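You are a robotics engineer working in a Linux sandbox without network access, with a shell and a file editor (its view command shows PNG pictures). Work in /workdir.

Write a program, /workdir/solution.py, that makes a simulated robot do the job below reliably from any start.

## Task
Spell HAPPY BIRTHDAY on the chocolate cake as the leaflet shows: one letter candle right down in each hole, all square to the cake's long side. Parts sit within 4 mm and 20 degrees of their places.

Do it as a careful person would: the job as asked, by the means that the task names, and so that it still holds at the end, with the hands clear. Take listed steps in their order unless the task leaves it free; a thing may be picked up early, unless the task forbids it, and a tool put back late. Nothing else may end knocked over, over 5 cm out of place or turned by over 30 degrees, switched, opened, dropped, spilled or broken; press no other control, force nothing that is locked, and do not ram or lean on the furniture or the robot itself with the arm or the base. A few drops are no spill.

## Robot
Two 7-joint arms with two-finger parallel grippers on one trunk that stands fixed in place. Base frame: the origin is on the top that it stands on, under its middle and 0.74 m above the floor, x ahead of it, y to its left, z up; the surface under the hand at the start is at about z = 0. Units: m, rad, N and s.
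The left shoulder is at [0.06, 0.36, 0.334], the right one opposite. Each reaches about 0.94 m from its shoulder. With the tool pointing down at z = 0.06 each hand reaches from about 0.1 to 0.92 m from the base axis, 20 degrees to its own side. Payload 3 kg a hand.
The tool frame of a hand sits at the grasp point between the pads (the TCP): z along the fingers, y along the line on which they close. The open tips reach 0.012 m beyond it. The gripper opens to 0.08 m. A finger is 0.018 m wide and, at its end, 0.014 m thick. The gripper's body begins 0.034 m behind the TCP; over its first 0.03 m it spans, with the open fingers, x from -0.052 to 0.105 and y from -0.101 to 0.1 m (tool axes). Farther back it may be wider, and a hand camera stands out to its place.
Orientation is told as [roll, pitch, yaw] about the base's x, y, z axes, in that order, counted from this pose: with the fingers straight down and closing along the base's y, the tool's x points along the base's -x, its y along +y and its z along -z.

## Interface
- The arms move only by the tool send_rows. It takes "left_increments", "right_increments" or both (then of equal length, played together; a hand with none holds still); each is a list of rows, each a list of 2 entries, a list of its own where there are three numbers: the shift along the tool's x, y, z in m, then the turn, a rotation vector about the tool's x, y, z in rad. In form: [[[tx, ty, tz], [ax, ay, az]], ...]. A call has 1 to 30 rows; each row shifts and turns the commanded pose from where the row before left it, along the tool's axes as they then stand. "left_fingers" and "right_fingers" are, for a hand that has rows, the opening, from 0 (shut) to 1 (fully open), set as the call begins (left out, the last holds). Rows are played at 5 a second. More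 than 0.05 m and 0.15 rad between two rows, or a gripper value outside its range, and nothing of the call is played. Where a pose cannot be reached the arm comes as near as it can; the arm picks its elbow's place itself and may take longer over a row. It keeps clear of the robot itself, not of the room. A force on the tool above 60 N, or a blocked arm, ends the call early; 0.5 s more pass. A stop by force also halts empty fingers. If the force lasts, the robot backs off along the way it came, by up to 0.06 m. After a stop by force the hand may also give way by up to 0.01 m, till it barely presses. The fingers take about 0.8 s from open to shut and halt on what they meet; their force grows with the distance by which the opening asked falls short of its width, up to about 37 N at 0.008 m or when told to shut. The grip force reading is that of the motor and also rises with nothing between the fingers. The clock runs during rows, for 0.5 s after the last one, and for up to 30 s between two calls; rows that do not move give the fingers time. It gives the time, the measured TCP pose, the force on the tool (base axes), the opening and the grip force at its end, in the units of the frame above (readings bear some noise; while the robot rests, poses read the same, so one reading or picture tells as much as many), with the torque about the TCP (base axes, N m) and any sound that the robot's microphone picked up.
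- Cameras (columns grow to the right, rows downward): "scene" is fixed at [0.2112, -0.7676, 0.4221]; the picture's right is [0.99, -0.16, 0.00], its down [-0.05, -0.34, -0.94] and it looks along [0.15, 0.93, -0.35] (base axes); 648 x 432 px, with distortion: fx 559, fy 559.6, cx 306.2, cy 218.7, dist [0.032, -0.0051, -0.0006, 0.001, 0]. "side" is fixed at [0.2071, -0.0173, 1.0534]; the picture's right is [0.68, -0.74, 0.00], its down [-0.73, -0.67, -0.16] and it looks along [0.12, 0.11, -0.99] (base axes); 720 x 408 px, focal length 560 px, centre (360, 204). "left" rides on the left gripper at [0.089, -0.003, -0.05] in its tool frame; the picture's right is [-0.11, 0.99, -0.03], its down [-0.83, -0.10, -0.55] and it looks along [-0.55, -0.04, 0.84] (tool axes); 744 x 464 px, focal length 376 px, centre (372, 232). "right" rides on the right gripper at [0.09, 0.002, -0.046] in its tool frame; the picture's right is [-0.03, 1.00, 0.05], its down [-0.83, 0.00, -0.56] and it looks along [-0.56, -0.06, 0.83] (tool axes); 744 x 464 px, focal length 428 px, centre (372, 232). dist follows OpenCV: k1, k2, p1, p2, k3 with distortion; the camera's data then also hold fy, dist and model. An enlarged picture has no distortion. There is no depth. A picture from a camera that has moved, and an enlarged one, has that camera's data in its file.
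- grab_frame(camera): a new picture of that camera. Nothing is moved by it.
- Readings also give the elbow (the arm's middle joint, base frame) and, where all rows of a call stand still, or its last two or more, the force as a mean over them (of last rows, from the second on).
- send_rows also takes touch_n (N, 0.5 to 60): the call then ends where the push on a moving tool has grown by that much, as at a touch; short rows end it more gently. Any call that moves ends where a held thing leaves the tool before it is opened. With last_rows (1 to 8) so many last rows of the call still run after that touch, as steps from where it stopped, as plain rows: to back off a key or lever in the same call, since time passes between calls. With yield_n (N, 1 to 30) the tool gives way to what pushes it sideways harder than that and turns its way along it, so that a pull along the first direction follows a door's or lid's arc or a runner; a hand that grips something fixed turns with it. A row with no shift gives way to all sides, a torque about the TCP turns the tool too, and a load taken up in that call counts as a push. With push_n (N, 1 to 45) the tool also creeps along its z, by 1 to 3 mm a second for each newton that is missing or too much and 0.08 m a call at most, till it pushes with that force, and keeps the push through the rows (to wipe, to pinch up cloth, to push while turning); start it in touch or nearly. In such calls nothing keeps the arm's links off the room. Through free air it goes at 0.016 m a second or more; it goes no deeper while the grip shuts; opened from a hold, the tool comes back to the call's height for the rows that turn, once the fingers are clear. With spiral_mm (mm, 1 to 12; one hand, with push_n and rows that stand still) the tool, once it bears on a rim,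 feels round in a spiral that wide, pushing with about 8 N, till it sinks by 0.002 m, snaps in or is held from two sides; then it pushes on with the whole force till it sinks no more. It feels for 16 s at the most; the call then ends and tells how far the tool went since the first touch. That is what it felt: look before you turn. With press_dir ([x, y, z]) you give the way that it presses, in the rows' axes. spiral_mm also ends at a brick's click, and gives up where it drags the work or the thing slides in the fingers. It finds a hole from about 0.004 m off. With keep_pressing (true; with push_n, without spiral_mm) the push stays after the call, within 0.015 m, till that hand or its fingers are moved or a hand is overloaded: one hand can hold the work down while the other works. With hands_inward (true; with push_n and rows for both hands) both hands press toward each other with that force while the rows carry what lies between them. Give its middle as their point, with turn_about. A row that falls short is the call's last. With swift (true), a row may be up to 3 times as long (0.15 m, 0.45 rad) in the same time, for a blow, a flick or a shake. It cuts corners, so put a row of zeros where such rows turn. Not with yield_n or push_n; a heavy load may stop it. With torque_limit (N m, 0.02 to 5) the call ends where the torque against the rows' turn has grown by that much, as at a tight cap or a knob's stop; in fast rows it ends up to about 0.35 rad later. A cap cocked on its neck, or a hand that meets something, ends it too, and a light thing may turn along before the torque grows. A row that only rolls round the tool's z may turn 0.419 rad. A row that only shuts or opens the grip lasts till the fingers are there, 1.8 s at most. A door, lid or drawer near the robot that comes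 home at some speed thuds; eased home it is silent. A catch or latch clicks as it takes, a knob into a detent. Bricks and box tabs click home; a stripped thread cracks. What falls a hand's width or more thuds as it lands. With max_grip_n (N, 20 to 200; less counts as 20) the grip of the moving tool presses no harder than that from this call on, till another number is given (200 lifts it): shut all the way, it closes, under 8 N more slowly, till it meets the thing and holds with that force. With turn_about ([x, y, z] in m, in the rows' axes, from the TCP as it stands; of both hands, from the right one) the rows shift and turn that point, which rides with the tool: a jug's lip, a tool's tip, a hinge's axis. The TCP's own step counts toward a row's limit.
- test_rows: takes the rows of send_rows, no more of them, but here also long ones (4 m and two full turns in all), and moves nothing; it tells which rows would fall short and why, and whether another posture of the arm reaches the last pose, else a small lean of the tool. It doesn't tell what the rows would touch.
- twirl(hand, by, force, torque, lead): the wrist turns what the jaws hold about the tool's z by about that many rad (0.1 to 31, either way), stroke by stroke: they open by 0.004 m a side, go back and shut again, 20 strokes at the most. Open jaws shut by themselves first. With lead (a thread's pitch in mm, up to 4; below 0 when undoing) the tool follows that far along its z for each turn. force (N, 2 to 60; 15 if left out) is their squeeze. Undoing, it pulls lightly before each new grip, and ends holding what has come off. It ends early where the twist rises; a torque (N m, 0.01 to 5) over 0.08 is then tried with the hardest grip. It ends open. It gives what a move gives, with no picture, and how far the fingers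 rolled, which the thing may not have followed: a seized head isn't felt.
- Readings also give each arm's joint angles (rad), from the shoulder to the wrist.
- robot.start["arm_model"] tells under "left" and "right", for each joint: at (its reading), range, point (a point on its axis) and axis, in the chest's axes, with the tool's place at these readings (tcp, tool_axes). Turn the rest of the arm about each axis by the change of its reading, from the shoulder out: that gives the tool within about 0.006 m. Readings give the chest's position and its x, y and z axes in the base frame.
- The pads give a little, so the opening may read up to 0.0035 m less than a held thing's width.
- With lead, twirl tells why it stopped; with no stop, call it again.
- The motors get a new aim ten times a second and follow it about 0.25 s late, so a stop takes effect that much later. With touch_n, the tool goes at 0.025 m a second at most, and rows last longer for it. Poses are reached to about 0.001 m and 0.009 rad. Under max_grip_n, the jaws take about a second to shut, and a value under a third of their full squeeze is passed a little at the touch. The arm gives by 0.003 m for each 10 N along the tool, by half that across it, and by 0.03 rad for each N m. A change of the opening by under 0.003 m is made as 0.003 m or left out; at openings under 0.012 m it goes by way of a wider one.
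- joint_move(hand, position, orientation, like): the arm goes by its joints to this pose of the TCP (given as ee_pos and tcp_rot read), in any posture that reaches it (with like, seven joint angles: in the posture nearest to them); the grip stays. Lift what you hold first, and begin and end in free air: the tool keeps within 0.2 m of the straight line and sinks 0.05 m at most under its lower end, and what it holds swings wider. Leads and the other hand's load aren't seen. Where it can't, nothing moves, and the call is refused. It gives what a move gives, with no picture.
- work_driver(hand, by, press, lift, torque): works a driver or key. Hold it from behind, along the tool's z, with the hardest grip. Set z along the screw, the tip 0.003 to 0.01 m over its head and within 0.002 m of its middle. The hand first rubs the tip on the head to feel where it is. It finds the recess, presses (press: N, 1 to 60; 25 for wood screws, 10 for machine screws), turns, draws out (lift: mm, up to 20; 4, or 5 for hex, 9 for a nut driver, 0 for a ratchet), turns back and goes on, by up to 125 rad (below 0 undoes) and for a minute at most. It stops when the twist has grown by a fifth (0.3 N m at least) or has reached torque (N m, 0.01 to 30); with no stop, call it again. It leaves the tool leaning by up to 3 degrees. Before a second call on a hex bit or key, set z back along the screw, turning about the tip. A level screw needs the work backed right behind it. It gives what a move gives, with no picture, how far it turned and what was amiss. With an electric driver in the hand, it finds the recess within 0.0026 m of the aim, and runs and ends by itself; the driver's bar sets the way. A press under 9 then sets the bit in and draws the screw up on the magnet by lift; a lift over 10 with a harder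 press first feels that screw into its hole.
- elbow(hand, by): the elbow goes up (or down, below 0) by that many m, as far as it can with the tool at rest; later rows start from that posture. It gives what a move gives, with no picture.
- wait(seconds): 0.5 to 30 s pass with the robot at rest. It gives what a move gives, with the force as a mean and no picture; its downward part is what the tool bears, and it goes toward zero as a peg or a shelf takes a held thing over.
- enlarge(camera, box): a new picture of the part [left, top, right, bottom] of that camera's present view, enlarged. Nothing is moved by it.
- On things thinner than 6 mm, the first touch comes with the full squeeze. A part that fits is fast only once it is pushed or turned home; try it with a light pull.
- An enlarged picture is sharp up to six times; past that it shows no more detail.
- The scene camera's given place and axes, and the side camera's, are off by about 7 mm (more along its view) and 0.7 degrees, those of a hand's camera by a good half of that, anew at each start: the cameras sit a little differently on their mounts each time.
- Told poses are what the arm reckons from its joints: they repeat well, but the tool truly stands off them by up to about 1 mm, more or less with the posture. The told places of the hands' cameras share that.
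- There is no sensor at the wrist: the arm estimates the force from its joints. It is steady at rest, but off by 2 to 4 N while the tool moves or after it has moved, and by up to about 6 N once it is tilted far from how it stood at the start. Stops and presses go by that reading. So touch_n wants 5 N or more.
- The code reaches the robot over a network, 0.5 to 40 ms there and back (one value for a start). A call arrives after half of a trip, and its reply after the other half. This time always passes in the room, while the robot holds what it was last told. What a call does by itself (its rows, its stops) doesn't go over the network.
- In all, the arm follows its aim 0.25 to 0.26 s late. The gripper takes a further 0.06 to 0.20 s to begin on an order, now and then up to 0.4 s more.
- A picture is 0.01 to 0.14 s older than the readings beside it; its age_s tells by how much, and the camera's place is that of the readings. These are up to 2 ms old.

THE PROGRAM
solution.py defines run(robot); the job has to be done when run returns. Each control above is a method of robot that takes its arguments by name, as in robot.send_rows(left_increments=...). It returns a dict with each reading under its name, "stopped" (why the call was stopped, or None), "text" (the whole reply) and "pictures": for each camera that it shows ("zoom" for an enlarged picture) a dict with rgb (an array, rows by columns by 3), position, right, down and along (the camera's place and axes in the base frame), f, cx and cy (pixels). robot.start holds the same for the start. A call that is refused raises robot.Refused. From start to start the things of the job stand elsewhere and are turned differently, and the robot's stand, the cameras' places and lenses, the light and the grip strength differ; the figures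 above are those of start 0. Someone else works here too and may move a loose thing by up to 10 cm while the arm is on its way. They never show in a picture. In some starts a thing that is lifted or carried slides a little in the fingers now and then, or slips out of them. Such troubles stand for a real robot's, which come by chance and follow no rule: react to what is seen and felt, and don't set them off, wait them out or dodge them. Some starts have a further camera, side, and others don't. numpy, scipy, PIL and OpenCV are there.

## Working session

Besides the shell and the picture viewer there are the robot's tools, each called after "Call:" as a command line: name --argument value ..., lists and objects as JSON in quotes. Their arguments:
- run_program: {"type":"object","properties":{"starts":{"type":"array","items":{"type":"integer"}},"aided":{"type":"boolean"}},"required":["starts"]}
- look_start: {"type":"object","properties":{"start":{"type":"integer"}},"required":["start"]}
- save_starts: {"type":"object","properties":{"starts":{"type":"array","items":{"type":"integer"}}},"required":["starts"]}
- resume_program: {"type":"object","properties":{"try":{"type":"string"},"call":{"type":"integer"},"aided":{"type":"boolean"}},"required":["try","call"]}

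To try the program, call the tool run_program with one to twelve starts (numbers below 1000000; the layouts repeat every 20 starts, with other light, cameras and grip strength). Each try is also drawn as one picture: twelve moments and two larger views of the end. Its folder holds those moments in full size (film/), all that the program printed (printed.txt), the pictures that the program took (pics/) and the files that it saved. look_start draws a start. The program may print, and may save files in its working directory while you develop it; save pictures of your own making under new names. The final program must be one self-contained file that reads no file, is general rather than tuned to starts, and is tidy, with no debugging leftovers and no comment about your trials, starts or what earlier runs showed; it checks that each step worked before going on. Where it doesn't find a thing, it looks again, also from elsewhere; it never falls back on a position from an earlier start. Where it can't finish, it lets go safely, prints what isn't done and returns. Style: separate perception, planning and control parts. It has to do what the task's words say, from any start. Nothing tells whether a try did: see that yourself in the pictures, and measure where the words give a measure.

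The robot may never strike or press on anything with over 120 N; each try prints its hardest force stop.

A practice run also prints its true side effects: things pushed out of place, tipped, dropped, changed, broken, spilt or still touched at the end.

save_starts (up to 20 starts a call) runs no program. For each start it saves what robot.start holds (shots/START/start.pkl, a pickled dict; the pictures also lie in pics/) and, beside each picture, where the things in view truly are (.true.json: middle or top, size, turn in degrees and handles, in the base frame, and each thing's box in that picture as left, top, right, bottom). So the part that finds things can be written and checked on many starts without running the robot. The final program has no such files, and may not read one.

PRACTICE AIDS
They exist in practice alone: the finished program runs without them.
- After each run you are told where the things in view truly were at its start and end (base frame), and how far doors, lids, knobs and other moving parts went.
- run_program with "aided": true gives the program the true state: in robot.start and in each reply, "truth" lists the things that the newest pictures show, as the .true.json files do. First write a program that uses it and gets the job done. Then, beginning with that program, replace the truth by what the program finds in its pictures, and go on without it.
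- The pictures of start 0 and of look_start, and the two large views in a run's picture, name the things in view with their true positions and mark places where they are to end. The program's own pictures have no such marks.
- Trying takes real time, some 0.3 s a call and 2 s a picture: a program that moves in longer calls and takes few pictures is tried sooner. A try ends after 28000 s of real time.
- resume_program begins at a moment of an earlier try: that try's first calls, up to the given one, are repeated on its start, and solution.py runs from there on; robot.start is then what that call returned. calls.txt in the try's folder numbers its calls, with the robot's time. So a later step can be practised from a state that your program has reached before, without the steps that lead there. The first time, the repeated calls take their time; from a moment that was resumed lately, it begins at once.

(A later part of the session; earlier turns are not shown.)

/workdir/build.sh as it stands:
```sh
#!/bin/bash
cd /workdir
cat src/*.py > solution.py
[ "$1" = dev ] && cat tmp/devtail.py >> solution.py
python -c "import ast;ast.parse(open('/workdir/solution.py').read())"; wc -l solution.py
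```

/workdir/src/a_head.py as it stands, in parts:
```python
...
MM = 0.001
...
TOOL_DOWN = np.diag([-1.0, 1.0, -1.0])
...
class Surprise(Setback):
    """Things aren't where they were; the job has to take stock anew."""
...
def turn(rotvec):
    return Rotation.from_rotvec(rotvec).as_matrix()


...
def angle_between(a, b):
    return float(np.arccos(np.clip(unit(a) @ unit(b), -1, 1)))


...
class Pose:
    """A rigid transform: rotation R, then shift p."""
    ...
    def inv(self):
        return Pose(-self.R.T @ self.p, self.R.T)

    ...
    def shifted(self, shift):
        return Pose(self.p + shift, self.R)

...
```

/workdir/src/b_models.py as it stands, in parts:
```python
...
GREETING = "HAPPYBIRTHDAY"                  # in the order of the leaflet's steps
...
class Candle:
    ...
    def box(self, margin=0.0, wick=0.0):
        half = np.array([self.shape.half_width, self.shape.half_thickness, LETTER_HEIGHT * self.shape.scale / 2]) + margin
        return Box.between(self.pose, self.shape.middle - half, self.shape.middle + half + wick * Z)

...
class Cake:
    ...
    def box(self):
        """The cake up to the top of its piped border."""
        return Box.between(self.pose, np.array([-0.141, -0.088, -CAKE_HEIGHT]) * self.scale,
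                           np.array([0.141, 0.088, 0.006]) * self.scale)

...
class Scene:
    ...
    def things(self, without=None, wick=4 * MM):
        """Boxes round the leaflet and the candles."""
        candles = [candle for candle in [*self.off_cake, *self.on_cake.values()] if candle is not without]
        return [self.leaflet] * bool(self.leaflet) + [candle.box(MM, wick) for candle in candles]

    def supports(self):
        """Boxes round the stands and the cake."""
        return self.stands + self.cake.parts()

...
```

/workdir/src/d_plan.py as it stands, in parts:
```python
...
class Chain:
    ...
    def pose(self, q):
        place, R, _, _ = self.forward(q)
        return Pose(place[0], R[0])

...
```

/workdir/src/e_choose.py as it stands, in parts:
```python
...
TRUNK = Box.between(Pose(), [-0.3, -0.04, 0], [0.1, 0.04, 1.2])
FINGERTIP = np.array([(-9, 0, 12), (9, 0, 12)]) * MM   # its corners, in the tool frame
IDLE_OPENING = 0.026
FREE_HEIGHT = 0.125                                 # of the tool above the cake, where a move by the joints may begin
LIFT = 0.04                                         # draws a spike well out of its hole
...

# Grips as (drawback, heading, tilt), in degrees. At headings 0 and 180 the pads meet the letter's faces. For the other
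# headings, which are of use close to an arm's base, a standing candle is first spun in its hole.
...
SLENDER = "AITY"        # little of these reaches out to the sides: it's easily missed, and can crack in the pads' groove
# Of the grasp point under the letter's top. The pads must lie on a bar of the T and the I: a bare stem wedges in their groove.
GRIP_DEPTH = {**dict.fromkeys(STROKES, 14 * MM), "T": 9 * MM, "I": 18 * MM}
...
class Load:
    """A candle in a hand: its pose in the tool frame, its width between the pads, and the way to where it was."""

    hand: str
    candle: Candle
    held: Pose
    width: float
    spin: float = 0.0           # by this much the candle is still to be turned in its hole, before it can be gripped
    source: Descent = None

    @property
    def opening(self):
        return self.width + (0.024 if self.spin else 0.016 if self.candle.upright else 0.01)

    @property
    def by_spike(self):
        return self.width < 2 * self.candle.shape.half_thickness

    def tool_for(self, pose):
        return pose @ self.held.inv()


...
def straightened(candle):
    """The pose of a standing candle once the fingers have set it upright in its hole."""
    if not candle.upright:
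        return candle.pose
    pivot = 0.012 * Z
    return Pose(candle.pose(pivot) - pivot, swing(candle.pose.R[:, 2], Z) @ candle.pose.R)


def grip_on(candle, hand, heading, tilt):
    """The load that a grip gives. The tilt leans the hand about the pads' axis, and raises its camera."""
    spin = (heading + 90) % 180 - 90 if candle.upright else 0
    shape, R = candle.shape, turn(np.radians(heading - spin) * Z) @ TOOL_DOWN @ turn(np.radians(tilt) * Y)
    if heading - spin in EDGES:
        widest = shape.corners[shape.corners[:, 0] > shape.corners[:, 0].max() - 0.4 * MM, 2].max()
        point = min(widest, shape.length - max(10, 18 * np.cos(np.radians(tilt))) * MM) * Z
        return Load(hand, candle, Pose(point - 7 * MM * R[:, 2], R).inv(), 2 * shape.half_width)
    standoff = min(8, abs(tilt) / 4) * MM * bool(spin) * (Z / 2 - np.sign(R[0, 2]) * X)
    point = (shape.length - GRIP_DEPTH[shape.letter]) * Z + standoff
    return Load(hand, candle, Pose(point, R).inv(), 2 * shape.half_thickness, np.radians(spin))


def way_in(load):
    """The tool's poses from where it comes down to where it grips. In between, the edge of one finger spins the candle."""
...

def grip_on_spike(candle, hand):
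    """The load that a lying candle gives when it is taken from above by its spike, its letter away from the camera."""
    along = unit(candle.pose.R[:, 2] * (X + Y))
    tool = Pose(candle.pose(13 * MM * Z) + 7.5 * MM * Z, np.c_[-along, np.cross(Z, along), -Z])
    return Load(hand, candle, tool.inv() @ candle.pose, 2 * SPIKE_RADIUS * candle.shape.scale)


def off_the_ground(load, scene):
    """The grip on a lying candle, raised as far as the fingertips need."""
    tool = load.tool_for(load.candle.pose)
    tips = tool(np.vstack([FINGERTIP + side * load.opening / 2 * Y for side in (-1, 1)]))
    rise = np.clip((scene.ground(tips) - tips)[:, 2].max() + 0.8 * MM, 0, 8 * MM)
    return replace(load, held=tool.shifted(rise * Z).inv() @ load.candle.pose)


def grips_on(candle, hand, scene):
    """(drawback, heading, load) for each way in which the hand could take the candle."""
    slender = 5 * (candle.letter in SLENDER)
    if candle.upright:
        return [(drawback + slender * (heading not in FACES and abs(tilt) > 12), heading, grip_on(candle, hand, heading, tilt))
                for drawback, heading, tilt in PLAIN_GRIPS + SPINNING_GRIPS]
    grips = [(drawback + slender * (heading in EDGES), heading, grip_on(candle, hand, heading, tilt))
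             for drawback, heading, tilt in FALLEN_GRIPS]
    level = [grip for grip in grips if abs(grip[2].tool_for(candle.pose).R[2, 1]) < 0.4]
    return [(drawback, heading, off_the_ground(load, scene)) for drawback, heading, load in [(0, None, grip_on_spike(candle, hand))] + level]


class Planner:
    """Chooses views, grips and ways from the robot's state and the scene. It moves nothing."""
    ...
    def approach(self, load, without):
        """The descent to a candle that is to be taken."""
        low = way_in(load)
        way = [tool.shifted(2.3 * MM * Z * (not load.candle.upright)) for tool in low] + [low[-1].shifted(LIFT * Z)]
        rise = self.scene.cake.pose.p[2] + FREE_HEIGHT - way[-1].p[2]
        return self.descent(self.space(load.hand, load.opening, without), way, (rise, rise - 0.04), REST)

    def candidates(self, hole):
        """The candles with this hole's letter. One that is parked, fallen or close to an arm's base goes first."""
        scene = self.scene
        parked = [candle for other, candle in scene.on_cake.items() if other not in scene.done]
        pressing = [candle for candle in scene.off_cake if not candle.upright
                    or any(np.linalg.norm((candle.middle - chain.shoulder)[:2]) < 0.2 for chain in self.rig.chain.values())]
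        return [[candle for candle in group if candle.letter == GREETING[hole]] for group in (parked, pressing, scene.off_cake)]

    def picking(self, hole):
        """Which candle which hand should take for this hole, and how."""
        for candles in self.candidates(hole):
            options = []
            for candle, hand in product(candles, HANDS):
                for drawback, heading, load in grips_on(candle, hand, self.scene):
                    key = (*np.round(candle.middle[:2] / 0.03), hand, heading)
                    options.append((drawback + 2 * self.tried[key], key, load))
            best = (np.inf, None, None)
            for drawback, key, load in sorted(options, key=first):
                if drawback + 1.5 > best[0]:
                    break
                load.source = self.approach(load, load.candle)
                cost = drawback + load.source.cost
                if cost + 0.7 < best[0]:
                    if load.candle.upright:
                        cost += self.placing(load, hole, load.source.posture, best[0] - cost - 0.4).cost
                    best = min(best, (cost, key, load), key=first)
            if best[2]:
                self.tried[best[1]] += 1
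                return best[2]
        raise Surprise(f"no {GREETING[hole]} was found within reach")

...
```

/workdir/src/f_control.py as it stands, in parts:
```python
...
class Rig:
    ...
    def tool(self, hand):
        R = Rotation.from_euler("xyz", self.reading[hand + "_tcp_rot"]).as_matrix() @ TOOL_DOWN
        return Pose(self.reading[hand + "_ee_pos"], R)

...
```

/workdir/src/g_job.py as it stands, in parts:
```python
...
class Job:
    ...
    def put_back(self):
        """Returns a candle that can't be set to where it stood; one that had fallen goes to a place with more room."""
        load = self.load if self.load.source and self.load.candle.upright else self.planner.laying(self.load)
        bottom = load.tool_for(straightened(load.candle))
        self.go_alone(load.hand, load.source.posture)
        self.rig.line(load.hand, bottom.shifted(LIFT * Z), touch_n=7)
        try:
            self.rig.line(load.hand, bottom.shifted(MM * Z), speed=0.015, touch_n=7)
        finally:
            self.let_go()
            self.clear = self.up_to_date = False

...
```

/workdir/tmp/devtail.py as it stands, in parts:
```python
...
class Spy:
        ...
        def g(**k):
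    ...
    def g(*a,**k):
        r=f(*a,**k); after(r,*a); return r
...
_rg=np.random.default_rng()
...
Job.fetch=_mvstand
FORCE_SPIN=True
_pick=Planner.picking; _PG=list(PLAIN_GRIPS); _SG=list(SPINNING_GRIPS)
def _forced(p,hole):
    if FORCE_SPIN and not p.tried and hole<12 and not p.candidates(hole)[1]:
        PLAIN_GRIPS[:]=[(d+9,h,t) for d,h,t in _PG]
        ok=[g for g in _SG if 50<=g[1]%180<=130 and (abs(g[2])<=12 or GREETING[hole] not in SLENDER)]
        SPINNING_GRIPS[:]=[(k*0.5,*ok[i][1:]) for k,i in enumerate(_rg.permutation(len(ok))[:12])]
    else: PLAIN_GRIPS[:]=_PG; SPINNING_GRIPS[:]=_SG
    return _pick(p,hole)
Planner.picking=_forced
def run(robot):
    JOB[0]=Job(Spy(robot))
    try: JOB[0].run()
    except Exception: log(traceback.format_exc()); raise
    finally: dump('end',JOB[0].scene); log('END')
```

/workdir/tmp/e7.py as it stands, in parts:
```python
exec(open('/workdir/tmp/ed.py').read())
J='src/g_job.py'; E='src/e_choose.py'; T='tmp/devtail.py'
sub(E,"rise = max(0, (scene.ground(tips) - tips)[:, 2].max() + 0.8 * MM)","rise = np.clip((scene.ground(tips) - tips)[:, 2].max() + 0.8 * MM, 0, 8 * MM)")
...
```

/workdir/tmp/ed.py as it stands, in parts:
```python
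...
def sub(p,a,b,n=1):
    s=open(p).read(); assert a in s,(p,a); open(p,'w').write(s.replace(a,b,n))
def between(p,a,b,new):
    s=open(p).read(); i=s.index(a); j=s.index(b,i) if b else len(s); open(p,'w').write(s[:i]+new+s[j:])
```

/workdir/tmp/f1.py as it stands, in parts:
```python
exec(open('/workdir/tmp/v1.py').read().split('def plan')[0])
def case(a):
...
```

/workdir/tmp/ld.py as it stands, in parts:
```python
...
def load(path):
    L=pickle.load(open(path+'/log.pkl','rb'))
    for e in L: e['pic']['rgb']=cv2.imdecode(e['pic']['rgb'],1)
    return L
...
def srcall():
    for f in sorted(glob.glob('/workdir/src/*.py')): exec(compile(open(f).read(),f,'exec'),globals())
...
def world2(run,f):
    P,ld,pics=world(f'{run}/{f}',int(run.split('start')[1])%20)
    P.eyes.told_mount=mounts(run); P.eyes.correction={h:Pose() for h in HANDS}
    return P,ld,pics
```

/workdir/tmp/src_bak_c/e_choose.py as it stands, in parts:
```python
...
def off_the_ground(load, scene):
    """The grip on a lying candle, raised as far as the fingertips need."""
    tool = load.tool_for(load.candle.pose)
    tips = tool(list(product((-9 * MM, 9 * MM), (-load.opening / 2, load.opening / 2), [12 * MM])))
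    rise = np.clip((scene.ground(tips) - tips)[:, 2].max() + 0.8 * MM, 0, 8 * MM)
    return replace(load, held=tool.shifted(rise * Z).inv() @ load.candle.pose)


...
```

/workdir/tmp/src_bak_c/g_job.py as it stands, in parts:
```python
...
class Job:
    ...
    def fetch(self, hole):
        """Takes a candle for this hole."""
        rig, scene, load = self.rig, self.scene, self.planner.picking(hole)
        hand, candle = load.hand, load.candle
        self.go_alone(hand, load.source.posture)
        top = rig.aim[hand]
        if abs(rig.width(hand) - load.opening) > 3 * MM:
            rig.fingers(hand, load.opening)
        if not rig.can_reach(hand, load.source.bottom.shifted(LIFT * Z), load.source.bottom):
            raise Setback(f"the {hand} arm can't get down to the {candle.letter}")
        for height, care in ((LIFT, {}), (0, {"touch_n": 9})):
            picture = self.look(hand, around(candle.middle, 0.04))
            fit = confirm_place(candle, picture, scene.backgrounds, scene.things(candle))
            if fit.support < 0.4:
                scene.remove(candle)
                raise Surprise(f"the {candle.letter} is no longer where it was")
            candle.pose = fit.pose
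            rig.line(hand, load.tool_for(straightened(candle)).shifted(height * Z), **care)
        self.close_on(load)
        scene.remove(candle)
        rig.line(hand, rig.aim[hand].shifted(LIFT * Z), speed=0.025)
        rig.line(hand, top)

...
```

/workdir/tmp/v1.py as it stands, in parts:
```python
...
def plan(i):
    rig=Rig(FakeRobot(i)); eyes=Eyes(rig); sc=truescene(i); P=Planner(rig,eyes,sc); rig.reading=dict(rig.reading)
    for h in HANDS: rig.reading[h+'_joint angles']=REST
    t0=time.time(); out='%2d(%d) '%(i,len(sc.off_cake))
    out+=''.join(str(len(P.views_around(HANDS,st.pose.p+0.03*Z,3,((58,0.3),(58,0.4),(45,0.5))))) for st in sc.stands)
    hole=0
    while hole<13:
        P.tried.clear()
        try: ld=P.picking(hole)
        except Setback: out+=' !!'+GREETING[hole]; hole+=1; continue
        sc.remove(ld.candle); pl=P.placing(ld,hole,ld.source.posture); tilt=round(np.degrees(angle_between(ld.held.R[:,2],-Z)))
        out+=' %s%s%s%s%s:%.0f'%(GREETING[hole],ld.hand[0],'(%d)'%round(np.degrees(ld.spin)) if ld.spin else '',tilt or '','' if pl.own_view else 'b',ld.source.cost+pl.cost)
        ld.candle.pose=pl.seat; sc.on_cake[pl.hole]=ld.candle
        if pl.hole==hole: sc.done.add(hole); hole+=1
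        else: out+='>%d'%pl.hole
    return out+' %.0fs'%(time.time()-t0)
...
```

View /workdir/tmp/m.png

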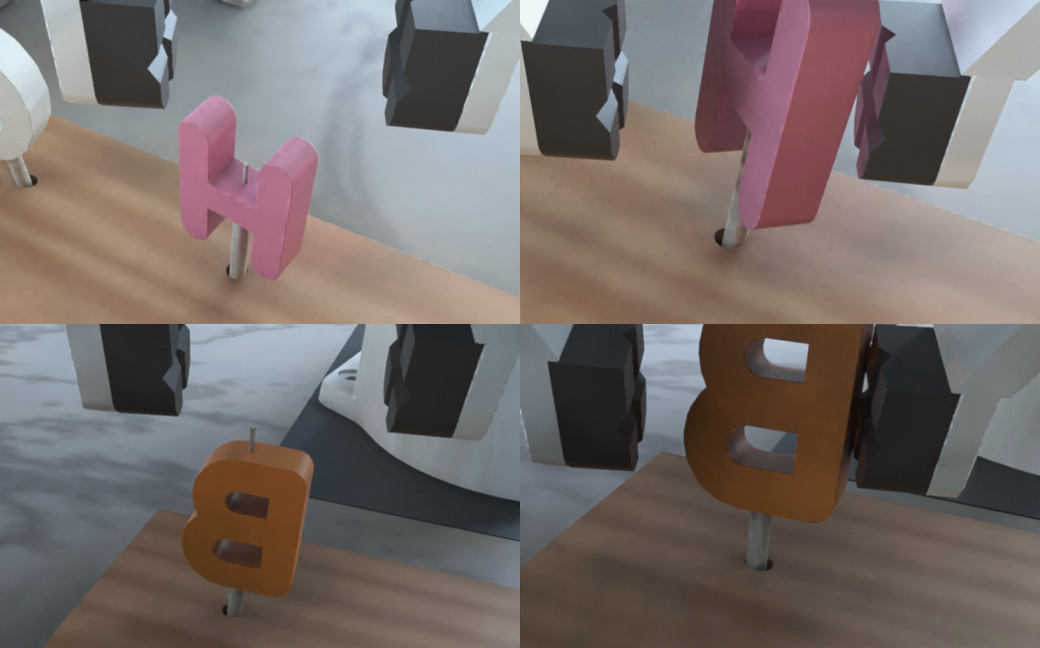

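```bash
cd /workdir; cp tmp/src_bak_c/g_job.py src/g_job.py; cat > tmp/e1.py <<'EOF'
exec(open('/workdir/tmp/ed.py').read())
p='src/e_choose.py'
between(p,'# Grips as (drawback','# Of the grasp point','''# Grips as (drawback, heading, tilt), in degrees. At headings 0 and 180 the pads meet the letter's faces; from the
# oblique ones the closing fingers first spin the candle in its hole.
FACES, EDGES = (0, 180), (90, 270)
FACE_GRIPS = [(drawback, heading, tilt) for drawback, tilt in ((0, 0), (0.4, 12), (0.8, 24), (1.6, 36)) for heading in FACES]
OBLIQUE_GRIPS = [(1 + abs(spin) / 15 + abs(tilt) / 30, heading + spin, tilt)
                 for spin, heading, tilt in product((-45, -38, -25, 25, 38, 45), FACES, (0, -15, 15))]
EDGE_GRIPS = [(2.5 + abs(tilt) / 50, heading, tilt) for tilt in (0, -12, -24, -30, -34, 24, 36, 48, 57, 60, 63) for heading in EDGES]
FALLEN_GRIPS = [(4 + abs(abs(tilt) - 90) / 30, heading, tilt) for tilt in (90, -90, 105, -75, 120, -60, 135, -45)
                for heading in FACES + EDGES]
FRAIL_EDGES = "AITY"                                # the round end of a stroke can wedge in the pads' groove, and crack
''')
sub(p,"    spin: float = 0.0           # by this much the candle is still to be turned in its hole, before it can be gripped\n","    spin: float = 0.0           # by this much the closing fingers turn the candle in its hole\n")
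sub(p,'''    def tool_for(self, pose):
''','''    @property
    def grasp(self):
        """The tool's pose where it takes the candle."""
        return self.tool_for(straightened(self.candle) @ Pose(R=turn(self.spin * Z)))

    def tool_for(self, pose):
''')
between(p,'def grip_on(','def grip_on_spike','''def grip_on(candle, hand, heading, tilt):
    """The load that a grip gives. The tilt leans the hand about the pads' axis, and raises its camera."""
    spin = 0 if heading in EDGES else (heading + 90) % 180 - 90
    shape, R = candle.shape, turn(np.radians(heading - spin) * Z) @ TOOL_DOWN @ turn(np.radians(tilt) * Y)
    if heading not in EDGES:
        point = (shape.length - GRIP_DEPTH[shape.letter]) * Z
        return Load(hand, candle, Pose(point, R).inv(), 2 * shape.half_thickness, np.radians(spin))
    widest = shape.corners[shape.corners[:, 0] > shape.corners[:, 0].max() - 0.4 * MM, 2].max()
    point = min(widest, shape.length - max(10, 18 * np.cos(np.radians(tilt))) * MM) * Z
    standoff = (7 * MM + 4.5 * MM * (candle.upright and tilt < 0) * (X + Y)) * R[:, 2]
    return Load(hand, candle, Pose(point - standoff, R).inv(), 2 * shape.half_width)


''')
sub(p,'''    tips = tool(np.vstack([FINGERTIP + side * load.opening / 2 * Y for side in (-1, 1)]))''',
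'''    tips = tool(list(product((-9 * MM, 9 * MM), (-load.opening / 2, load.opening / 2), [12 * MM])))''')
between(p,'FINGERTIP =','IDLE_OPENING = ','')
between(p,'def grips_on','    level = [grip','''def grips_on(candle, hand, scene):
    """(drawback, heading, load) for each way in which the hand could take the candle."""
    grips = [(drawback + 8 * (heading in EDGES and candle.letter in FRAIL_EDGES), heading, grip_on(candle, hand, heading, tilt))
             for drawback, heading, tilt in (FACE_GRIPS + OBLIQUE_GRIPS + EDGE_GRIPS if candle.upright else FALLEN_GRIPS)]
    if candle.upright:
        return grips
''')
sub(p,'''        low = way_in(load)
        way = [tool.shifted(2.3 * MM * Z * (not load.candle.upright)) for tool in low] + [low[-1].shifted(LIFT * Z)]
        rise = self.scene.cake.pose.p[2] + FREE_HEIGHT - way[-1].p[2]
''','''        way = [load.grasp.shifted(height * Z) for height in (0 if load.candle.upright else 2.3 * MM, LIFT)]
        rise = self.scene.cake.pose.p[2] + FREE_HEIGHT - way[1].p[2]
''')
p='src/g_job.py'
sub(p,'load.source.bottom.shifted(LIFT * Z), load.source.bottom','load.grasp.shifted(LIFT * Z), load.grasp')
sub(p,'load.tool_for(straightened(candle)).shifted(height * Z)','load.grasp.shifted(height * Z)')
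sub(p,'        bottom = load.tool_for(straightened(load.candle))\n','')
sub(p,'bottom.shifted(LIFT * Z), touch_n=7','load.grasp.shifted(LIFT * Z), touch_n=7')
sub(p,'bottom.shifted(MM * Z)','load.grasp.shifted(MM * Z)')
EOF
python tmp/e1.py; sed -n 112,234p src/b_models.py; grep -n "things(" src/*.py | cut -c1-140 | grep -v "things()\|things(candle)\|things(load.candle)"; grep -n "def hand_boxes" -A16 src/*.py
```

```text
    shape: Shape
    pose: Pose
    colour: np.ndarray

    @property
    def letter(self):
        return self.shape.letter

    @property
    def middle(self):
        return self.pose(self.shape.middle)

    @property
    def upright(self):
        return self.pose.R[2, 2] > 0.9

    def box(self, margin=0.0, wick=0.0):
        half = np.array([self.shape.half_width, self.shape.half_thickness, LETTER_HEIGHT * self.shape.scale / 2]) + margin
        return Box.between(self.pose, self.shape.middle - half, self.shape.middle + half + wick * Z)

    def turned(self, rotvec):
        """Its pose after a turn about the letter's middle, in its own axes."""
        R = self.pose.R @ turn(rotvec)
        return Pose(self.middle - R @ self.shape.middle, R)


@dataclass
class Cake:
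    pose: Pose
    scale: float

    @property
    def holes(self):
        return self.pose(HOLES * self.scale)

    @property
    def table_height(self):
        return self.pose.p[2] - CAKE_HEIGHT * self.scale

    def box(self):
        """The cake up to the top of its piped border."""
        return Box.between(self.pose, np.array([-0.141, -0.088, -CAKE_HEIGHT]) * self.scale,
                           np.array([0.141, 0.088, 0.006]) * self.scale)

    def parts(self):
        """Boxes round its body and the four runs of its border."""
        corners = [((-141, -88, -CAKE_HEIGHT / MM), (141, 88, 1))]
        for side in (-1, 1):
            corners += [((-141, side * 68, 0), (141, side * 88, 6)), ((side * 121, -88, 0), (side * 141, 88, 6))]
        return [Box.between(self.pose, *np.array(pair) * MM * self.scale) for pair in corners]

    def is_plain(self, points):
        """For each point on its top, whether there is just icing: no ring and no border."""
        inside = (np.abs(self.pose.local(points)) < INSIDE_BORDER.max(0) * self.scale)[:, :2].all(1)
        return inside & (np.linalg.norm(points[:, None] - self.holes, axis=2).min(1) > 9 * MM)

    def reads_right(self, hole, candle):
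        """Whether this is the hole's letter, square to the long side and facing the reader."""
        facing = candle.pose.R[:, 0] @ self.pose.R[:, 0]
        return candle.letter == GREETING[hole] and (abs(facing) if candle.letter in SYMMETRIC else facing) > 0.99

    def seat(self, hole):
        """The pose of a candle that is right down in this hole."""
        return self.pose @ Pose((HOLES[hole] - CAKE_DEPTH * Z) * self.scale)


@dataclass
class Scene:
    """What is known of the things on the table."""

    cake: Cake = None
    leaflet: Box = None
    stands: list = field(default_factory=list)
    off_cake: list = field(default_factory=list)    # candles in the stands, or fallen
    on_cake: dict = field(default_factory=dict)     # candles in the cake, by hole
    done: set = field(default_factory=set)          # holes whose own letter sits right
    colours: dict = field(default_factory=COLOURS.copy)
    wood: tuple = WOOD
    chocolate: tuple = CHOCOLATE

    @property
    def backgrounds(self):
        return [self.wood, self.chocolate]

    @property
    def empty_holes(self):
        return [hole for hole in range(len(HOLES)) if hole not in self.on_cake]

    def remove(self, candle):
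        self.off_cake = [other for other in self.off_cake if other is not candle]
        self.on_cake = {hole: other for hole, other in self.on_cake.items() if other is not candle}

    def move_cake(self, cake):
        for candle in self.on_cake.values():
            candle.pose = cake.pose @ self.cake.pose.inv() @ candle.pose
        self.cake = cake

    def things(self, without=None, wick=4 * MM):
        """Boxes round the leaflet and the candles."""
        candles = [candle for candle in [*self.off_cake, *self.on_cake.values()] if candle is not without]
        return [self.leaflet] * bool(self.leaflet) + [candle.box(MM, wick) for candle in candles]

    def supports(self):
        """Boxes round the stands and the cake."""
        return self.stands + self.cake.parts()

    def ground(self, points):
        """The points right under these on the table, a stand or the cake."""
        heights = np.full(np.shape(points)[:-1], self.cake.table_height)
        for box, top in [(stand, stand.pose(stand.half)) for stand in self.stands] + [(self.cake.box(), self.cake.pose.p)]:
            heights = np.where((np.abs(box.pose.local(points)) < box.half)[..., :2].all(-1), top[2], heights)
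        return points * (X + Y) + heights[..., None] * Z


def hand_boxes(tool, opening, mount):
    """Boxes round the fingers, the gripper, the wrist and, last, the camera."""
    boxes = [Box.between(tool, [-0.0115, side * opening / 2, top], [0.0115, side * (opening / 2 + thickness), bottom])
             for side in (-1, 1) for top, bottom, thickness in ((-0.012, 0.0125, 0.017), (-0.04, -0.005, 0.028))]
    return boxes + [Box.between(tool, [-0.03, -0.103, -0.11], [0.03, 0.103, -0.034]),
                    Box.between(tool, [-0.07, -0.07, -0.33], [0.07, 0.07, -0.1]),
                    Box.between(tool @ mount, [-0.022, -0.022, -0.04], [0.022, 0.022, 0.004])]


src/b_models.py:209:    def things(self, without=None, wick=4 * MM):
src/e_choose.py:146:        return room + [table] + scene.supports() + scene.things(without, -4 * MM if skimming else 4 * MM)
src/b_models.py:226:def hand_boxes(tool, opening, mount):
src/b_models.py-227-    """Boxes round the fingers, the gripper, the wrist and, last, the camera."""
src/b_models.py-228-    boxes = [Box.between(tool, [-0.0115, side * opening / 2, top], [0.0115, side * (opening / 2 + thickness), bottom])
src/b_models.py-229-             for side in (-1, 1) for top, bottom, thickness in ((-0.012, 0.0125, 0.017), (-0.04, -0.005, 0.028))]
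src/b_models.py-230-    return boxes + [Box.between(tool, [-0.03, -0.103, -0.11], [0.03, 0.103, -0.034]),
src/b_models.py-231-                    Box.between(tool, [-0.07, -0.07, -0.33], [0.07, 0.07, -0.1]),
src/b_models.py-232-                    Box.between(tool @ mount, [-0.022, -0.022, -0.04], [0.022, 0.022, 0.004])]
src/b_models.py-233-
src/b_models.py-234-
```

```bash
cd /workdir; cat > tmp/e1.py <<'EOF'
exec(open('/workdir/tmp/ed.py').read())
between('src/b_models.py','    def things(','    def supports','''    def things(self, without=None, wick=4 * MM, give=0.0):
        """Boxes round the leaflet and the candles. Those that stand loosely beside the cake may give way a little."""
        margins = [(candle, MM - give) for candle in self.off_cake] + [(candle, MM) for candle in self.on_cake.values()]
        return [self.leaflet] * bool(self.leaflet) + [candle.box(margin, wick) for candle, margin in margins if candle is not without]

''')
p='src/e_choose.py'
sub(p,'''        return room + [table] + scene.supports() + scene.things(without, -4 * MM if skimming else 4 * MM)''',
'''        give = 2 * MM * min(self.tried["cramped"], 2) * bool(without)
        return room + [table] + scene.supports() + scene.things(without, -4 * MM if skimming else 4 * MM, give)''')
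sub(p,'''        raise Surprise(f"no {GREETING[hole]} was found''','''        self.tried["cramped"] += 1
        raise Surprise(f"no {GREETING[hole]} was found''')
between('tmp/devtail.py','FORCE_SPIN=True','def run(robot)','''FORCE_SPIN=True
_pick=Planner.picking; _PG=list(FACE_GRIPS); _SG=list(OBLIQUE_GRIPS)
def _forced(p,hole):
    if FORCE_SPIN and not p.tried and not any(p.candidates(hole)[:2]):
        FACE_GRIPS[:]=[(d+3,h,t) for d,h,t in _PG]
        ok=[g for g in _SG if g[1]%90==45]
        OBLIQUE_GRIPS[:]=[(k*0.3,*ok[i][1:]) for k,i in enumerate(_rg.permutation(len(ok)))]
    else: FACE_GRIPS[:]=_PG; OBLIQUE_GRIPS[:]=_SG
    return _pick(p,hole)
Planner.picking=_forced
''')
sub('tmp/v1.py',"'(%d)'%round(np.degrees(ld.spin)) if ld.spin else ''","'(%d)'%round(np.degrees(ld.spin)) if ld.spin else 'E'*int(ld.width>0.012)")
EOF
python tmp/e1.py; ./build.sh dev; cat > tmp/q.py <<'EOF'
exec(open('/workdir/tmp/ld.py').read()); srcall()
for run,f in (('032_start229','d0531_set'),('032_start229','d0497_set'),('031_start209','d0401_set')):
  P,ld,pics=world2(run,f)
  for k in range(3):
    try: l=P.picking(7); print(run,k,l.hand,l.width,l.spin,np.degrees(angle_between(l.held.R[:,2],-Z)),l.source.cost); break
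    except Setback as e: print(e)
EOF
python tmp/q.py; python tmp/v1.py 9 29 49 12 2 8
```

```text
2261 solution.py
no R was found within reach
no R was found within reach
032_start229 2 left 0.026218575671564034 0.0 34.00000000000001 5.520309116082355
no R was found within reach
no R was found within reach
032_start229 2 right 0.026218575671564034 0.0 63.0 3.648618309769879
031_start209 0 left 0.026222919159134297 0.0 34.00000000000001 5.562642699231704
 9(13) 33 Hr:3 Al(-45)15b:4 Pr:3 PrE34:7>12 Pl:3 Yl:3 Br:2 Ir:3 RrE60b:9>12 Rl:3 Tl:2 Hr:4 Dl12:3 Ar12:2 Yl12b:3 91s
29(13) 33 Hr:3 Al(-45)15:4 Pr:3 PrE24:6>10 Pr:3 Yr:3 Br:2 Ir:3 RrE60b:10>12 Rl:3 Tl:2 Hr:4 Dl12:3 Ar12:2 Yl:3 89s
49(13) 33 Hr:3 Al(-38)15b:5 Pr:3 PrE30:6>12 Pl:3 Yl:3 Br:2 Ir:3 RlE34:10>12 Rl:3 Tr:2 Hr:4 Dl12:4 Ar12:2 Yl:4 88s
12(13) 33 HlE34:3 Al:3 Pl:3 Pr:3 Yr:4 Br24b:7 Ir:4 Rl:5 Tr:3 Hl:3 Dl:2 Ar:3 Yr12b:5 70s
 2(13) 33 Hl:3 Al:3 Pr:3 Pl12:5 Yl12:3 Br12:5 Ir:5 RlE12:7>10 Rl:3 Tl:3 Hr12:5 Dl:3 Ar12:3 Yr:6 93s
 8(13) 33 Hl12:3 Al12:3 Pr12:3 Pl12:4 Yl:3 Br:3 Ir:4 Rl(-38)15:3 Tr:3 Hr12:3 Dl:3 Al:4 Yl:3 62s
```

```bash
cd /workdir; sed -i 's/give = 2 \* MM \* min/give = 2.5 * MM * min/' src/e_choose.py; ./build.sh dev
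```

```text
2261 solution.py
```

Call:
run_program --starts '[229,249,301,318]'

```text
start 229: the program ran to its end; ended at 1312 s after 796 calls; force stops 0; side effects: none; picture: runs/034_start229/film.png
truly, at the start (base frame, m): chocolate sheet cake middle [0.32, -0.093, 0.036], turned -93.0 degrees; letter h candle middle [0.327, -0.444, 0.037], turned -102.0 degrees; letter a candle middle [0.397, 0.122, 0.037], turned -95.0 degrees; letter p candle middle [0.249, -0.433, 0.037], turned -106.0 degrees; letter p candle middle [0.321, 0.132, 0.037], turned -106.0 degrees; letter y candle middle [0.414, 0.245, 0.037], turned -109.0 degrees; letter b candle middle [0.243, 0.141, 0.037], turned -109.0 degrees; letter i candle middle [0.319, -0.504, 0.037], turned -95.0 degrees; letter r candle middle [0.176, -0.363, 0.037], turned -99.0 degrees; letter t candle middle [0.405, 0.185, 0.037], turned -102.0 degrees; letter h candle middle [0.336, 0.254, 0.037], turned -99.0 degrees; letter d candle middle [0.332, -0.379, 0.037], turned -84.0 degrees; letter a candle middle [0.253, -0.371, 0.037], turned -88.0 degrees; letter y candle middle [0.329, 0.191, 0.037], turned -88.0 degrees; birthday greeting leaflet middle [0.555, -0.182, 0.131], turned -100.0 degrees; small candle stand middle [0.248, -0.435, 0.012], turned -96.0 degrees
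truly, at the end (base frame, m): chocolate sheet cake middle [0.321, -0.093, 0.036], turned -93.0 degrees; letter h candle middle [0.358, -0.031, 0.075], turned -92.0 degrees; letter a candle middle [0.283, -0.171, 0.075], turned -92.0 degrees; letter p candle middle [0.352, -0.125, 0.075], turned -95.0 degrees; letter p candle middle [0.354, -0.094, 0.075], turned -93.0 degrees; letter y candle middle [0.281, -0.202, 0.075], turned -93.0 degrees; letter b candle middle [0.293, 0.019, 0.075], turned -92.0 degrees; letter i candle middle [0.291, -0.014, 0.075], turned -93.0 degrees; letter r candle middle [0.29, -0.043, 0.075], turned -94.0 degrees; letter t candle middle [0.287, -0.075, 0.075], turned -93.0 degrees; letter h candle middle [0.286, -0.106, 0.075], turned -93.0 degrees; letter d candle middle [0.285, -0.138, 0.075], turned -93.0 degrees; letter a candle middle [0.356, -0.063, 0.075], turned -93.0 degrees; letter y candle middle [0.35, -0.159, 0.075], turned -93.0 degrees
Setback: the fingers didn't close on the P
Setback: the left arm fell short: stopped in row 1 (left hand): the held thing left the tool; the commanded pose is now the measured one
Setback: the fingers didn't close on the I
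Setback: no R was found within reach
Setback: no R was found within reach
Setback: the left arm fell short: stopped in row 1 (left hand): the held thing left the tool; the commanded pose is now the measured one
Setback: the H is no longer where it was
Setback: the fingers didn't close on the D
Setback: the fingers didn't close on the A
Setback: the left arm fell short: stopped in row 2 (left hand): the force on the tool changed by as much as was asked; the commanded pose now lies on the row's line, as far along as the tool got
HAPPY BIRTHDAY stands on the cake.

start 249: the program ran to its end; ended at 1192 s after 726 calls; force stops 0; side effects: none; picture: runs/034_start249/film.png
truly, at the start (base frame, m): chocolate sheet cake middle [0.32, -0.093, 0.036], turned -93.0 degrees; letter h candle middle [0.328, -0.444, 0.037], turned -102.0 degrees; letter a candle middle [0.397, 0.122, 0.037], turned -95.0 degrees; letter p candle middle [0.249, -0.433, 0.037], turned -106.0 degrees; letter p candle middle [0.321, 0.132, 0.037], turned -106.0 degrees; letter y candle middle [0.414, 0.245, 0.037], turned -109.0 degrees; letter b candle middle [0.242, 0.141, 0.037], turned -109.0 degrees; letter i candle middle [0.319, -0.504, 0.037], turned -95.0 degrees; letter r candle middle [0.177, -0.363, 0.037], turned -99.0 degrees; letter t candle middle [0.405, 0.185, 0.037], turned -102.0 degrees; letter h candle middle [0.336, 0.254, 0.037], turned -99.0 degrees; letter d candle middle [0.332, -0.378, 0.037], turned -84.0 degrees; letter a candle middle [0.253, -0.371, 0.037], turned -88.0 degrees; letter y candle middle [0.329, 0.192, 0.037], turned -88.0 degrees; birthday greeting leaflet middle [0.555, -0.181, 0.131], turned -100.0 degrees; small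 candle stand middle [0.248, -0.435, 0.012], turned -96.0 degrees
truly, at the end (base frame, m): chocolate sheet cake middle [0.32, -0.093, 0.036], turned -93.0 degrees; letter h candle middle [0.286, -0.106, 0.075], turned -92.0 degrees; letter a candle middle [0.282, -0.169, 0.075], turned -94.0 degrees; letter p candle middle [0.352, -0.125, 0.075], turned -94.0 degrees; letter p candle middle [0.354, -0.094, 0.075], turned -93.0 degrees; letter y candle middle [0.351, -0.158, 0.075], turned -94.0 degrees; letter b candle middle [0.292, 0.02, 0.075], turned -93.0 degrees; letter i candle middle [0.29, -0.011, 0.075], turned -93.0 degrees; letter r candle middle [0.289, -0.043, 0.075], turned -93.0 degrees; letter t candle middle [0.288, -0.074, 0.075], turned -93.0 degrees; letter h candle middle [0.356, -0.031, 0.075], turned -93.0 degrees; letter d candle middle [0.283, -0.137, 0.075], turned -94.0 degrees; letter a candle middle [0.356, -0.062, 0.075], turned -93.0 degrees; letter y candle middle [0.28, -0.2, 0.075], turned -94.0 degrees
Setback: the left arm found no clear way
Setback: the right arm fell short: stopped in row 1 (right hand): the held thing left the tool; the commanded pose is now the measured one
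Setback: the B is no longer where it was
Setback: the fingers didn't close on the I
Setback: the right arm fell short: stopped in row 2 (right hand): the arm was blocked (arm near the robot's body); the commanded pose is now the measured one
Setback: the right arm fell short: stopped in row 1 (right hand): the held thing left the tool; the commanded pose is now the measured one
Setback: the D is no longer where it was
HAPPY BIRTHDAY stands on the cake.

start 301: the program ran to its end; ended at 1311 s after 791 calls; force stops 0; side effects: none; picture: runs/034_start301/film.png
truly, at the start (base frame, m): chocolate sheet cake middle [0.382, -0.046, 0.029], turned -105.0 degrees; letter h candle middle [0.373, -0.33, 0.029], turned -95.0 degrees; letter a candle middle [0.471, 0.231, 0.029], turned -91.0 degrees; letter p candle middle [0.299, -0.329, 0.029], turned -99.0 degrees; letter p candle middle [0.398, 0.235, 0.029], turned -102.0 degrees; letter y candle middle [0.479, 0.349, 0.029], turned -105.0 degrees; letter b candle middle [0.322, 0.238, 0.029], turned -88.0 degrees; letter i candle middle [0.374, -0.388, 0.029], turned -88.0 degrees; letter r candle middle [0.222, -0.27, 0.029], turned -92.0 degrees; letter t candle middle [0.474, 0.292, 0.029], turned -98.0 degrees; letter h candle middle [0.402, 0.353, 0.029], turned -95.0 degrees; letter d candle middle [0.372, -0.267, 0.029], turned -86.0 degrees; letter a candle middle [0.299, -0.269, 0.029], turned -81.0 degrees; letter y candle middle [0.401, 0.293, 0.029], turned -84.0 degrees; large candle stand middle [0.4, 0.294, 0.005], turned -93.0 degrees; birthday greeting leaflet middle [0.628, -0.08, 0.125], turned -98.0 degrees
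truly, at the end (base frame, m): chocolate sheet cake middle [0.382, -0.046, 0.029], turned -105.0 degrees; letter h candle middle [0.347, -0.051, 0.066], turned -104.0 degrees; letter a candle middle [0.421, -0.025, 0.066], turned -105.0 degrees; letter p candle middle [0.406, -0.083, 0.066], turned -104.0 degrees; letter p candle middle [0.414, -0.053, 0.066], turned -104.0 degrees; letter y candle middle [0.399, -0.111, 0.066], turned -104.0 degrees; letter b candle middle [0.378, 0.065, 0.066], turned -105.0 degrees; letter i candle middle [0.369, 0.036, 0.066], turned -105.0 degrees; letter r candle middle [0.363, 0.005, 0.066], turned -104.0 degrees; letter t candle middle [0.354, -0.024, 0.066], turned -104.0 degrees; letter h candle middle [0.428, 0.004, 0.066], turned -106.0 degrees; letter d candle middle [0.339, -0.081, 0.066], turned -105.0 degrees; letter a candle middle [0.332, -0.11, 0.066], turned -104.0 degrees; letter y candle middle [0.324, -0.141, 0.066], turned -104.0 degrees
Setback: the fingers didn't close on the H
Setback: the left arm fell short: stopped in row 2 (left hand): the held thing left the tool; the commanded pose is now the measured one
Setback: the A is no longer where it was
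Setback: the left arm fell short: stopped in row 2 (left hand): the held thing left the tool; the commanded pose is now the measured one
Setback: the P is no longer where it was
Setback: the spike of the P doesn't show clearly
Setback: the spike of the P doesn't show clearly
Setback: the spike of the P doesn't show clearly
Setback: the spike of the P doesn't show clearly
Setback: the fingers didn't close on the I
HAPPY BIRTHDAY stands on the cake.

start 318: the program ran to its end; ended at 1418 s after 838 calls; force stops 0; side effects: none; picture: runs/034_start318/film.png
truly, at the start (base frame, m): chocolate sheet cake middle [0.36, 0.051, 0.033], turned -74.0 degrees; letter h candle middle [0.453, -0.307, 0.034], turned -77.0 degrees; letter a candle middle [0.374, 0.283, 0.034], turned -105.0 degrees; letter p candle middle [0.388, -0.327, 0.034], turned -81.0 degrees; letter p candle middle [0.307, 0.297, 0.034], turned -111.0 degrees; letter y candle middle [0.398, 0.389, 0.034], turned -114.0 degrees; letter b candle middle [0.239, 0.311, 0.034], turned -97.0 degrees; letter i candle middle [0.471, -0.357, 0.034], turned -70.0 degrees; letter r candle middle [0.305, -0.297, 0.034], turned -74.0 degrees; letter t candle middle [0.385, 0.337, 0.034], turned -107.0 degrees; letter h candle middle [0.328, 0.403, 0.034], turned -104.0 degrees; letter d candle middle [0.435, -0.252, 0.034], turned -59.0 degrees; letter a candle middle [0.371, -0.275, 0.034], turned -63.0 degrees; letter y candle middle [0.319, 0.348, 0.034], turned -93.0 degrees; birthday greeting leaflet middle [0.609, 0.014, 0.132], turned -84.0 degrees; small candle stand middle [0.388, -0.328, 0.012], turned -71.0 degrees
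truly, at the end (base frame, m): chocolate sheet cake middle [0.36, 0.051, 0.033], turned -74.0 degrees; letter h candle middle [0.374, 0.112, 0.067], turned -74.0 degrees; letter a candle middle [0.351, -0.024, 0.067], turned -74.0 degrees; letter p candle middle [0.389, 0.06, 0.067], turned -75.0 degrees; letter p candle middle [0.396, 0.033, 0.067], turned -75.0 degrees; letter y candle middle [0.403, 0.005, 0.067], turned -75.0 degrees; letter b candle middle [0.306, 0.138, 0.067], turned -75.0 degrees; letter i candle middle [0.313, 0.109, 0.067], turned -74.0 degrees; letter r candle middle [0.32, 0.084, 0.067], turned -75.0 degrees; letter t candle middle [0.329, 0.056, 0.067], turned -75.0 degrees; letter h candle middle [0.335, 0.029, 0.067], turned -74.0 degrees; letter d candle middle [0.343, 0.004, 0.067], turned -74.0 degrees; letter a candle middle [0.381, 0.085, 0.067], turned -75.0 degrees; letter y candle middle [0.357, -0.05, 0.067], turned -75.0 degrees
Setback: the fingers didn't close on the H
Setback: the fingers didn't close on the A
Setback: the fingers didn't close on the P
Setback: the fingers didn't close on the I
Setback: the fingers didn't close on the R
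Setback: the left arm fell short: stopped in row 4 (left hand): the held thing left the tool; the commanded pose is now the measured one
Setback: the H is no longer where it was
Setback: the left arm found no clear way
Setback: the left arm found no clear way
Setback: the left arm found no clear way
Setback: the left arm found no clear way
Setback: the left arm found no clear way
Setback: the left arm found no clear way
Setback: the left arm found no clear way
Setback: the left arm found no clear way
Setback: the fingers didn't close on the D
Setback: the fingers didn't close on the A
Setback: the left arm fell short: stopped in row 1 (left hand): the held thing left the tool; the commanded pose is now the measured one
Setback: the Y is no longer where it was
HAPPY BIRTHDAY stands on the cake.
```

```bash
cd /workdir; F='s/ +/ /g; s/^ ?([0-9]+) [0-9]+ [0-9]+\/ ?[0-9]+/\1/; s/array//g'; sed -E "$F" runs/034_start318/log.txt | grep -B4 -A4 "held thing left" | cut -c1-170 | head -12; echo; sed -E "$F" runs/034_start318/log.txt | grep -B5 "no clear way" | cut -c1-230 | head -20; sed -E "$F" runs/034_start318/log.txt | grep "PICK" | cut -c1-12 | tr '\n' ' '
```

```text
425 seated T sup 0.96 [] tip [ 0.1 -0.4 0.8] mid [ 0.7 -0.3 0.8] rot [-0.1 0.8 -0.8] 
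425 PICK 9 H left [0.329 0.404 0.007] w 8 spin -45 tilt 15.0 1.08 [-1.07 -0.733 0.968 2.879 0.71 1.158 -0.208]
433 confirm H sup 0.84 [] tip [1.2 0.6 0.2] mid [ 2.1 -1.5 0.2] rot [ 2.8 1.2 -0.6] 
435 confirm H sup 0.89 [] tip [-0.6 0.2 -0. ] mid [ 0.2 -0.2 -0. ] rot [ 0.5 1.1 -0.2] 
437 !! send_rows stopped in row 4 (left hand): the held thing left the tool; the commanded pose is now the measured one []
437 SETBACK Setback the left arm fell short: stopped in row 4 (left hand): the held thing left the tool; the commanded pose is now the measured one [([-2.077, -0.22 , 2.0
440 PICK 9 H right [0.33 0.404 0.007] w 8 spin 0 tilt 12.0 2.3 [ 0.827 1.024 0.685 1.101 -0.653 1.002 -2.972]
448 confirm H sup 0.25 [] tip [12.3 -5.3 1.5] mid [12.2 -5.1 1.5] rot [-0.3 -0.1 -3.1] 
448 SETBACK Surprise the H is no longer where it was [([ 0.145, -0.7 , 0. , 2. , 0.005, 1.503, -0.002]), ([ 0.826, 1.025, 0.688, 1.103, -0.656, 1.002, -2.971])]
467 find_cake 1.71 [0.358 0.051 0.061]
--
661 seated A sup 0.94 [] tip [ 0.1 -0.5 0.8] mid [1.2 1.3 0.7] rot [-2.4 1.6 0.5] 

495 PICK 9 H left [0.328 0.403 0.005] w 8 spin 0 tilt 12.0 1.62 [-1.004 -0.76 0.938 2.916 0.727 1.112 -0.211]
501 confirm H sup 0.93 [] tip [-1.6 0.5 -0.2] mid [-1.4 0. -0.2] rot [0.7 0.3 0.1] 
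503 confirm H sup 0.92 [] tip [ 0. -0.7 0.1] mid [ 0.1 -0.6 0.1] rot [-0.1 0.1 0.3] 
506 send_ [0.329 0.403 0.089] 0.0083 [1.3, 0.9, -1.3] []
507 send_ [0.328 0.403 0.187] 0.0083 [-0.3, 0.3, -1.9] []
507 SETBACK Refusal the left arm found no clear way [([-2.51 , 0.794, 2.157, 2.925, -0.644, 1.058, 0.836]), ([ 0.148, -0.698, 0. , 1.998, 0.002, 1.501, -0.003])]
508 SETBACK Refusal the left arm found no clear way [([-2.51 , 0.791, 2.157, 2.925, -0.644, 1.058, 0.834]), ([ 0.148, -0.698, 0. , 1.998, 0.002, 1.501, -0.003])]
509 SETBACK Refusal the left arm found no clear way [([-2.51 , 0.791, 2.157, 2.925, -0.644, 1.058, 0.834]), ([ 0.148, -0.698, 0. , 1.998, 0.002, 1.501, -0.003])]
510 SETBACK Refusal the left arm found no clear way [([-2.51 , 0.791, 2.157, 2.925, -0.644, 1.058, 0.834]), ([ 0.148, -0.698, 0. , 1.998, 0.002, 1.501, -0.003])]
511 SETBACK Refusal the left arm found no clear way [([-2.51 , 0.791, 2.157, 2.925, -0.644, 1.058, 0.834]), ([ 0.148, -0.698, 0. , 1.998, 0.002, 1.501, -0.003])]
512 SETBACK Refusal the left arm found no clear way [([-2.51 , 0.791, 2.157, 2.925, -0.644, 1.058, 0.834]), ([ 0.148, -0.698, 0. , 1.998, 0.002, 1.501, -0.003])]
513 SETBACK Refusal the left arm found no clear way [([-2.51 , 0.791, 2.157, 2.925, -0.644, 1.058, 0.834]), ([ 0.148, -0.698, 0. , 1.998, 0.002, 1.501, -0.003])]
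514 SETBACK Refusal the left arm found no clear way [([-2.51 , 0.791, 2.157, 2.925, -0.644, 1.058, 0.834]), ([ 0.148, -0.698, 0. , 1.998, 0.002, 1.501, -0.003])]
--
813 send_ [0.336 0.028 0.108] 0.0083 [-0.4, -1.0, -0.6] []
814 send_ [0.336 0.028 0.1 ] 0.0083 [-1.0, 0.4, 1.0] []
816 send_ [0.336 0.028 0.085] 0.0083 [0.5, -0.7, 0.2] []
820 seated H sup 0.89 [] tip [-0.3 -0.7 0.5] mid [ 1.4 -0.9 0.4] rot [0.2 2.3 0.1] 
820 views [('right', ([0.05, 0.15, 0.25])), ('right', ([ 0.1 , -0.12, 0.25])), ('right', ([-0.16, -0.03, 0.25]))]
820 SETBACK Refusal the left arm found no clear way [([-1.065, 0.412, 1.82 , 2.67 , -0.67 , 0.536, -3.114]), ([ 0.147, 0.164, 0.485, 2.072, 0.133, 1.052, -1.915])]
71 PICK 0 H  85 PICK 0 H  115 PICK 1 A 128 PICK 1 A 160 PICK 2 P 195 PICK 3 P 209 PICK 3 P 242 PICK 4 Y 273 PICK 5 B 304 PICK 6 I 317 PICK 6 I 348 PICK 7 R 363 PICK 7 R 391 PICK 8 T 425 PICK 9 H 440 PICK 9 H 495 PICK 9 H 572 PICK 10  585 PICK 10  615 PICK 11  630 PICK 11  661 PICK 12  676 PICK 12  729 PICK 12  782 PICK 9 H 
```

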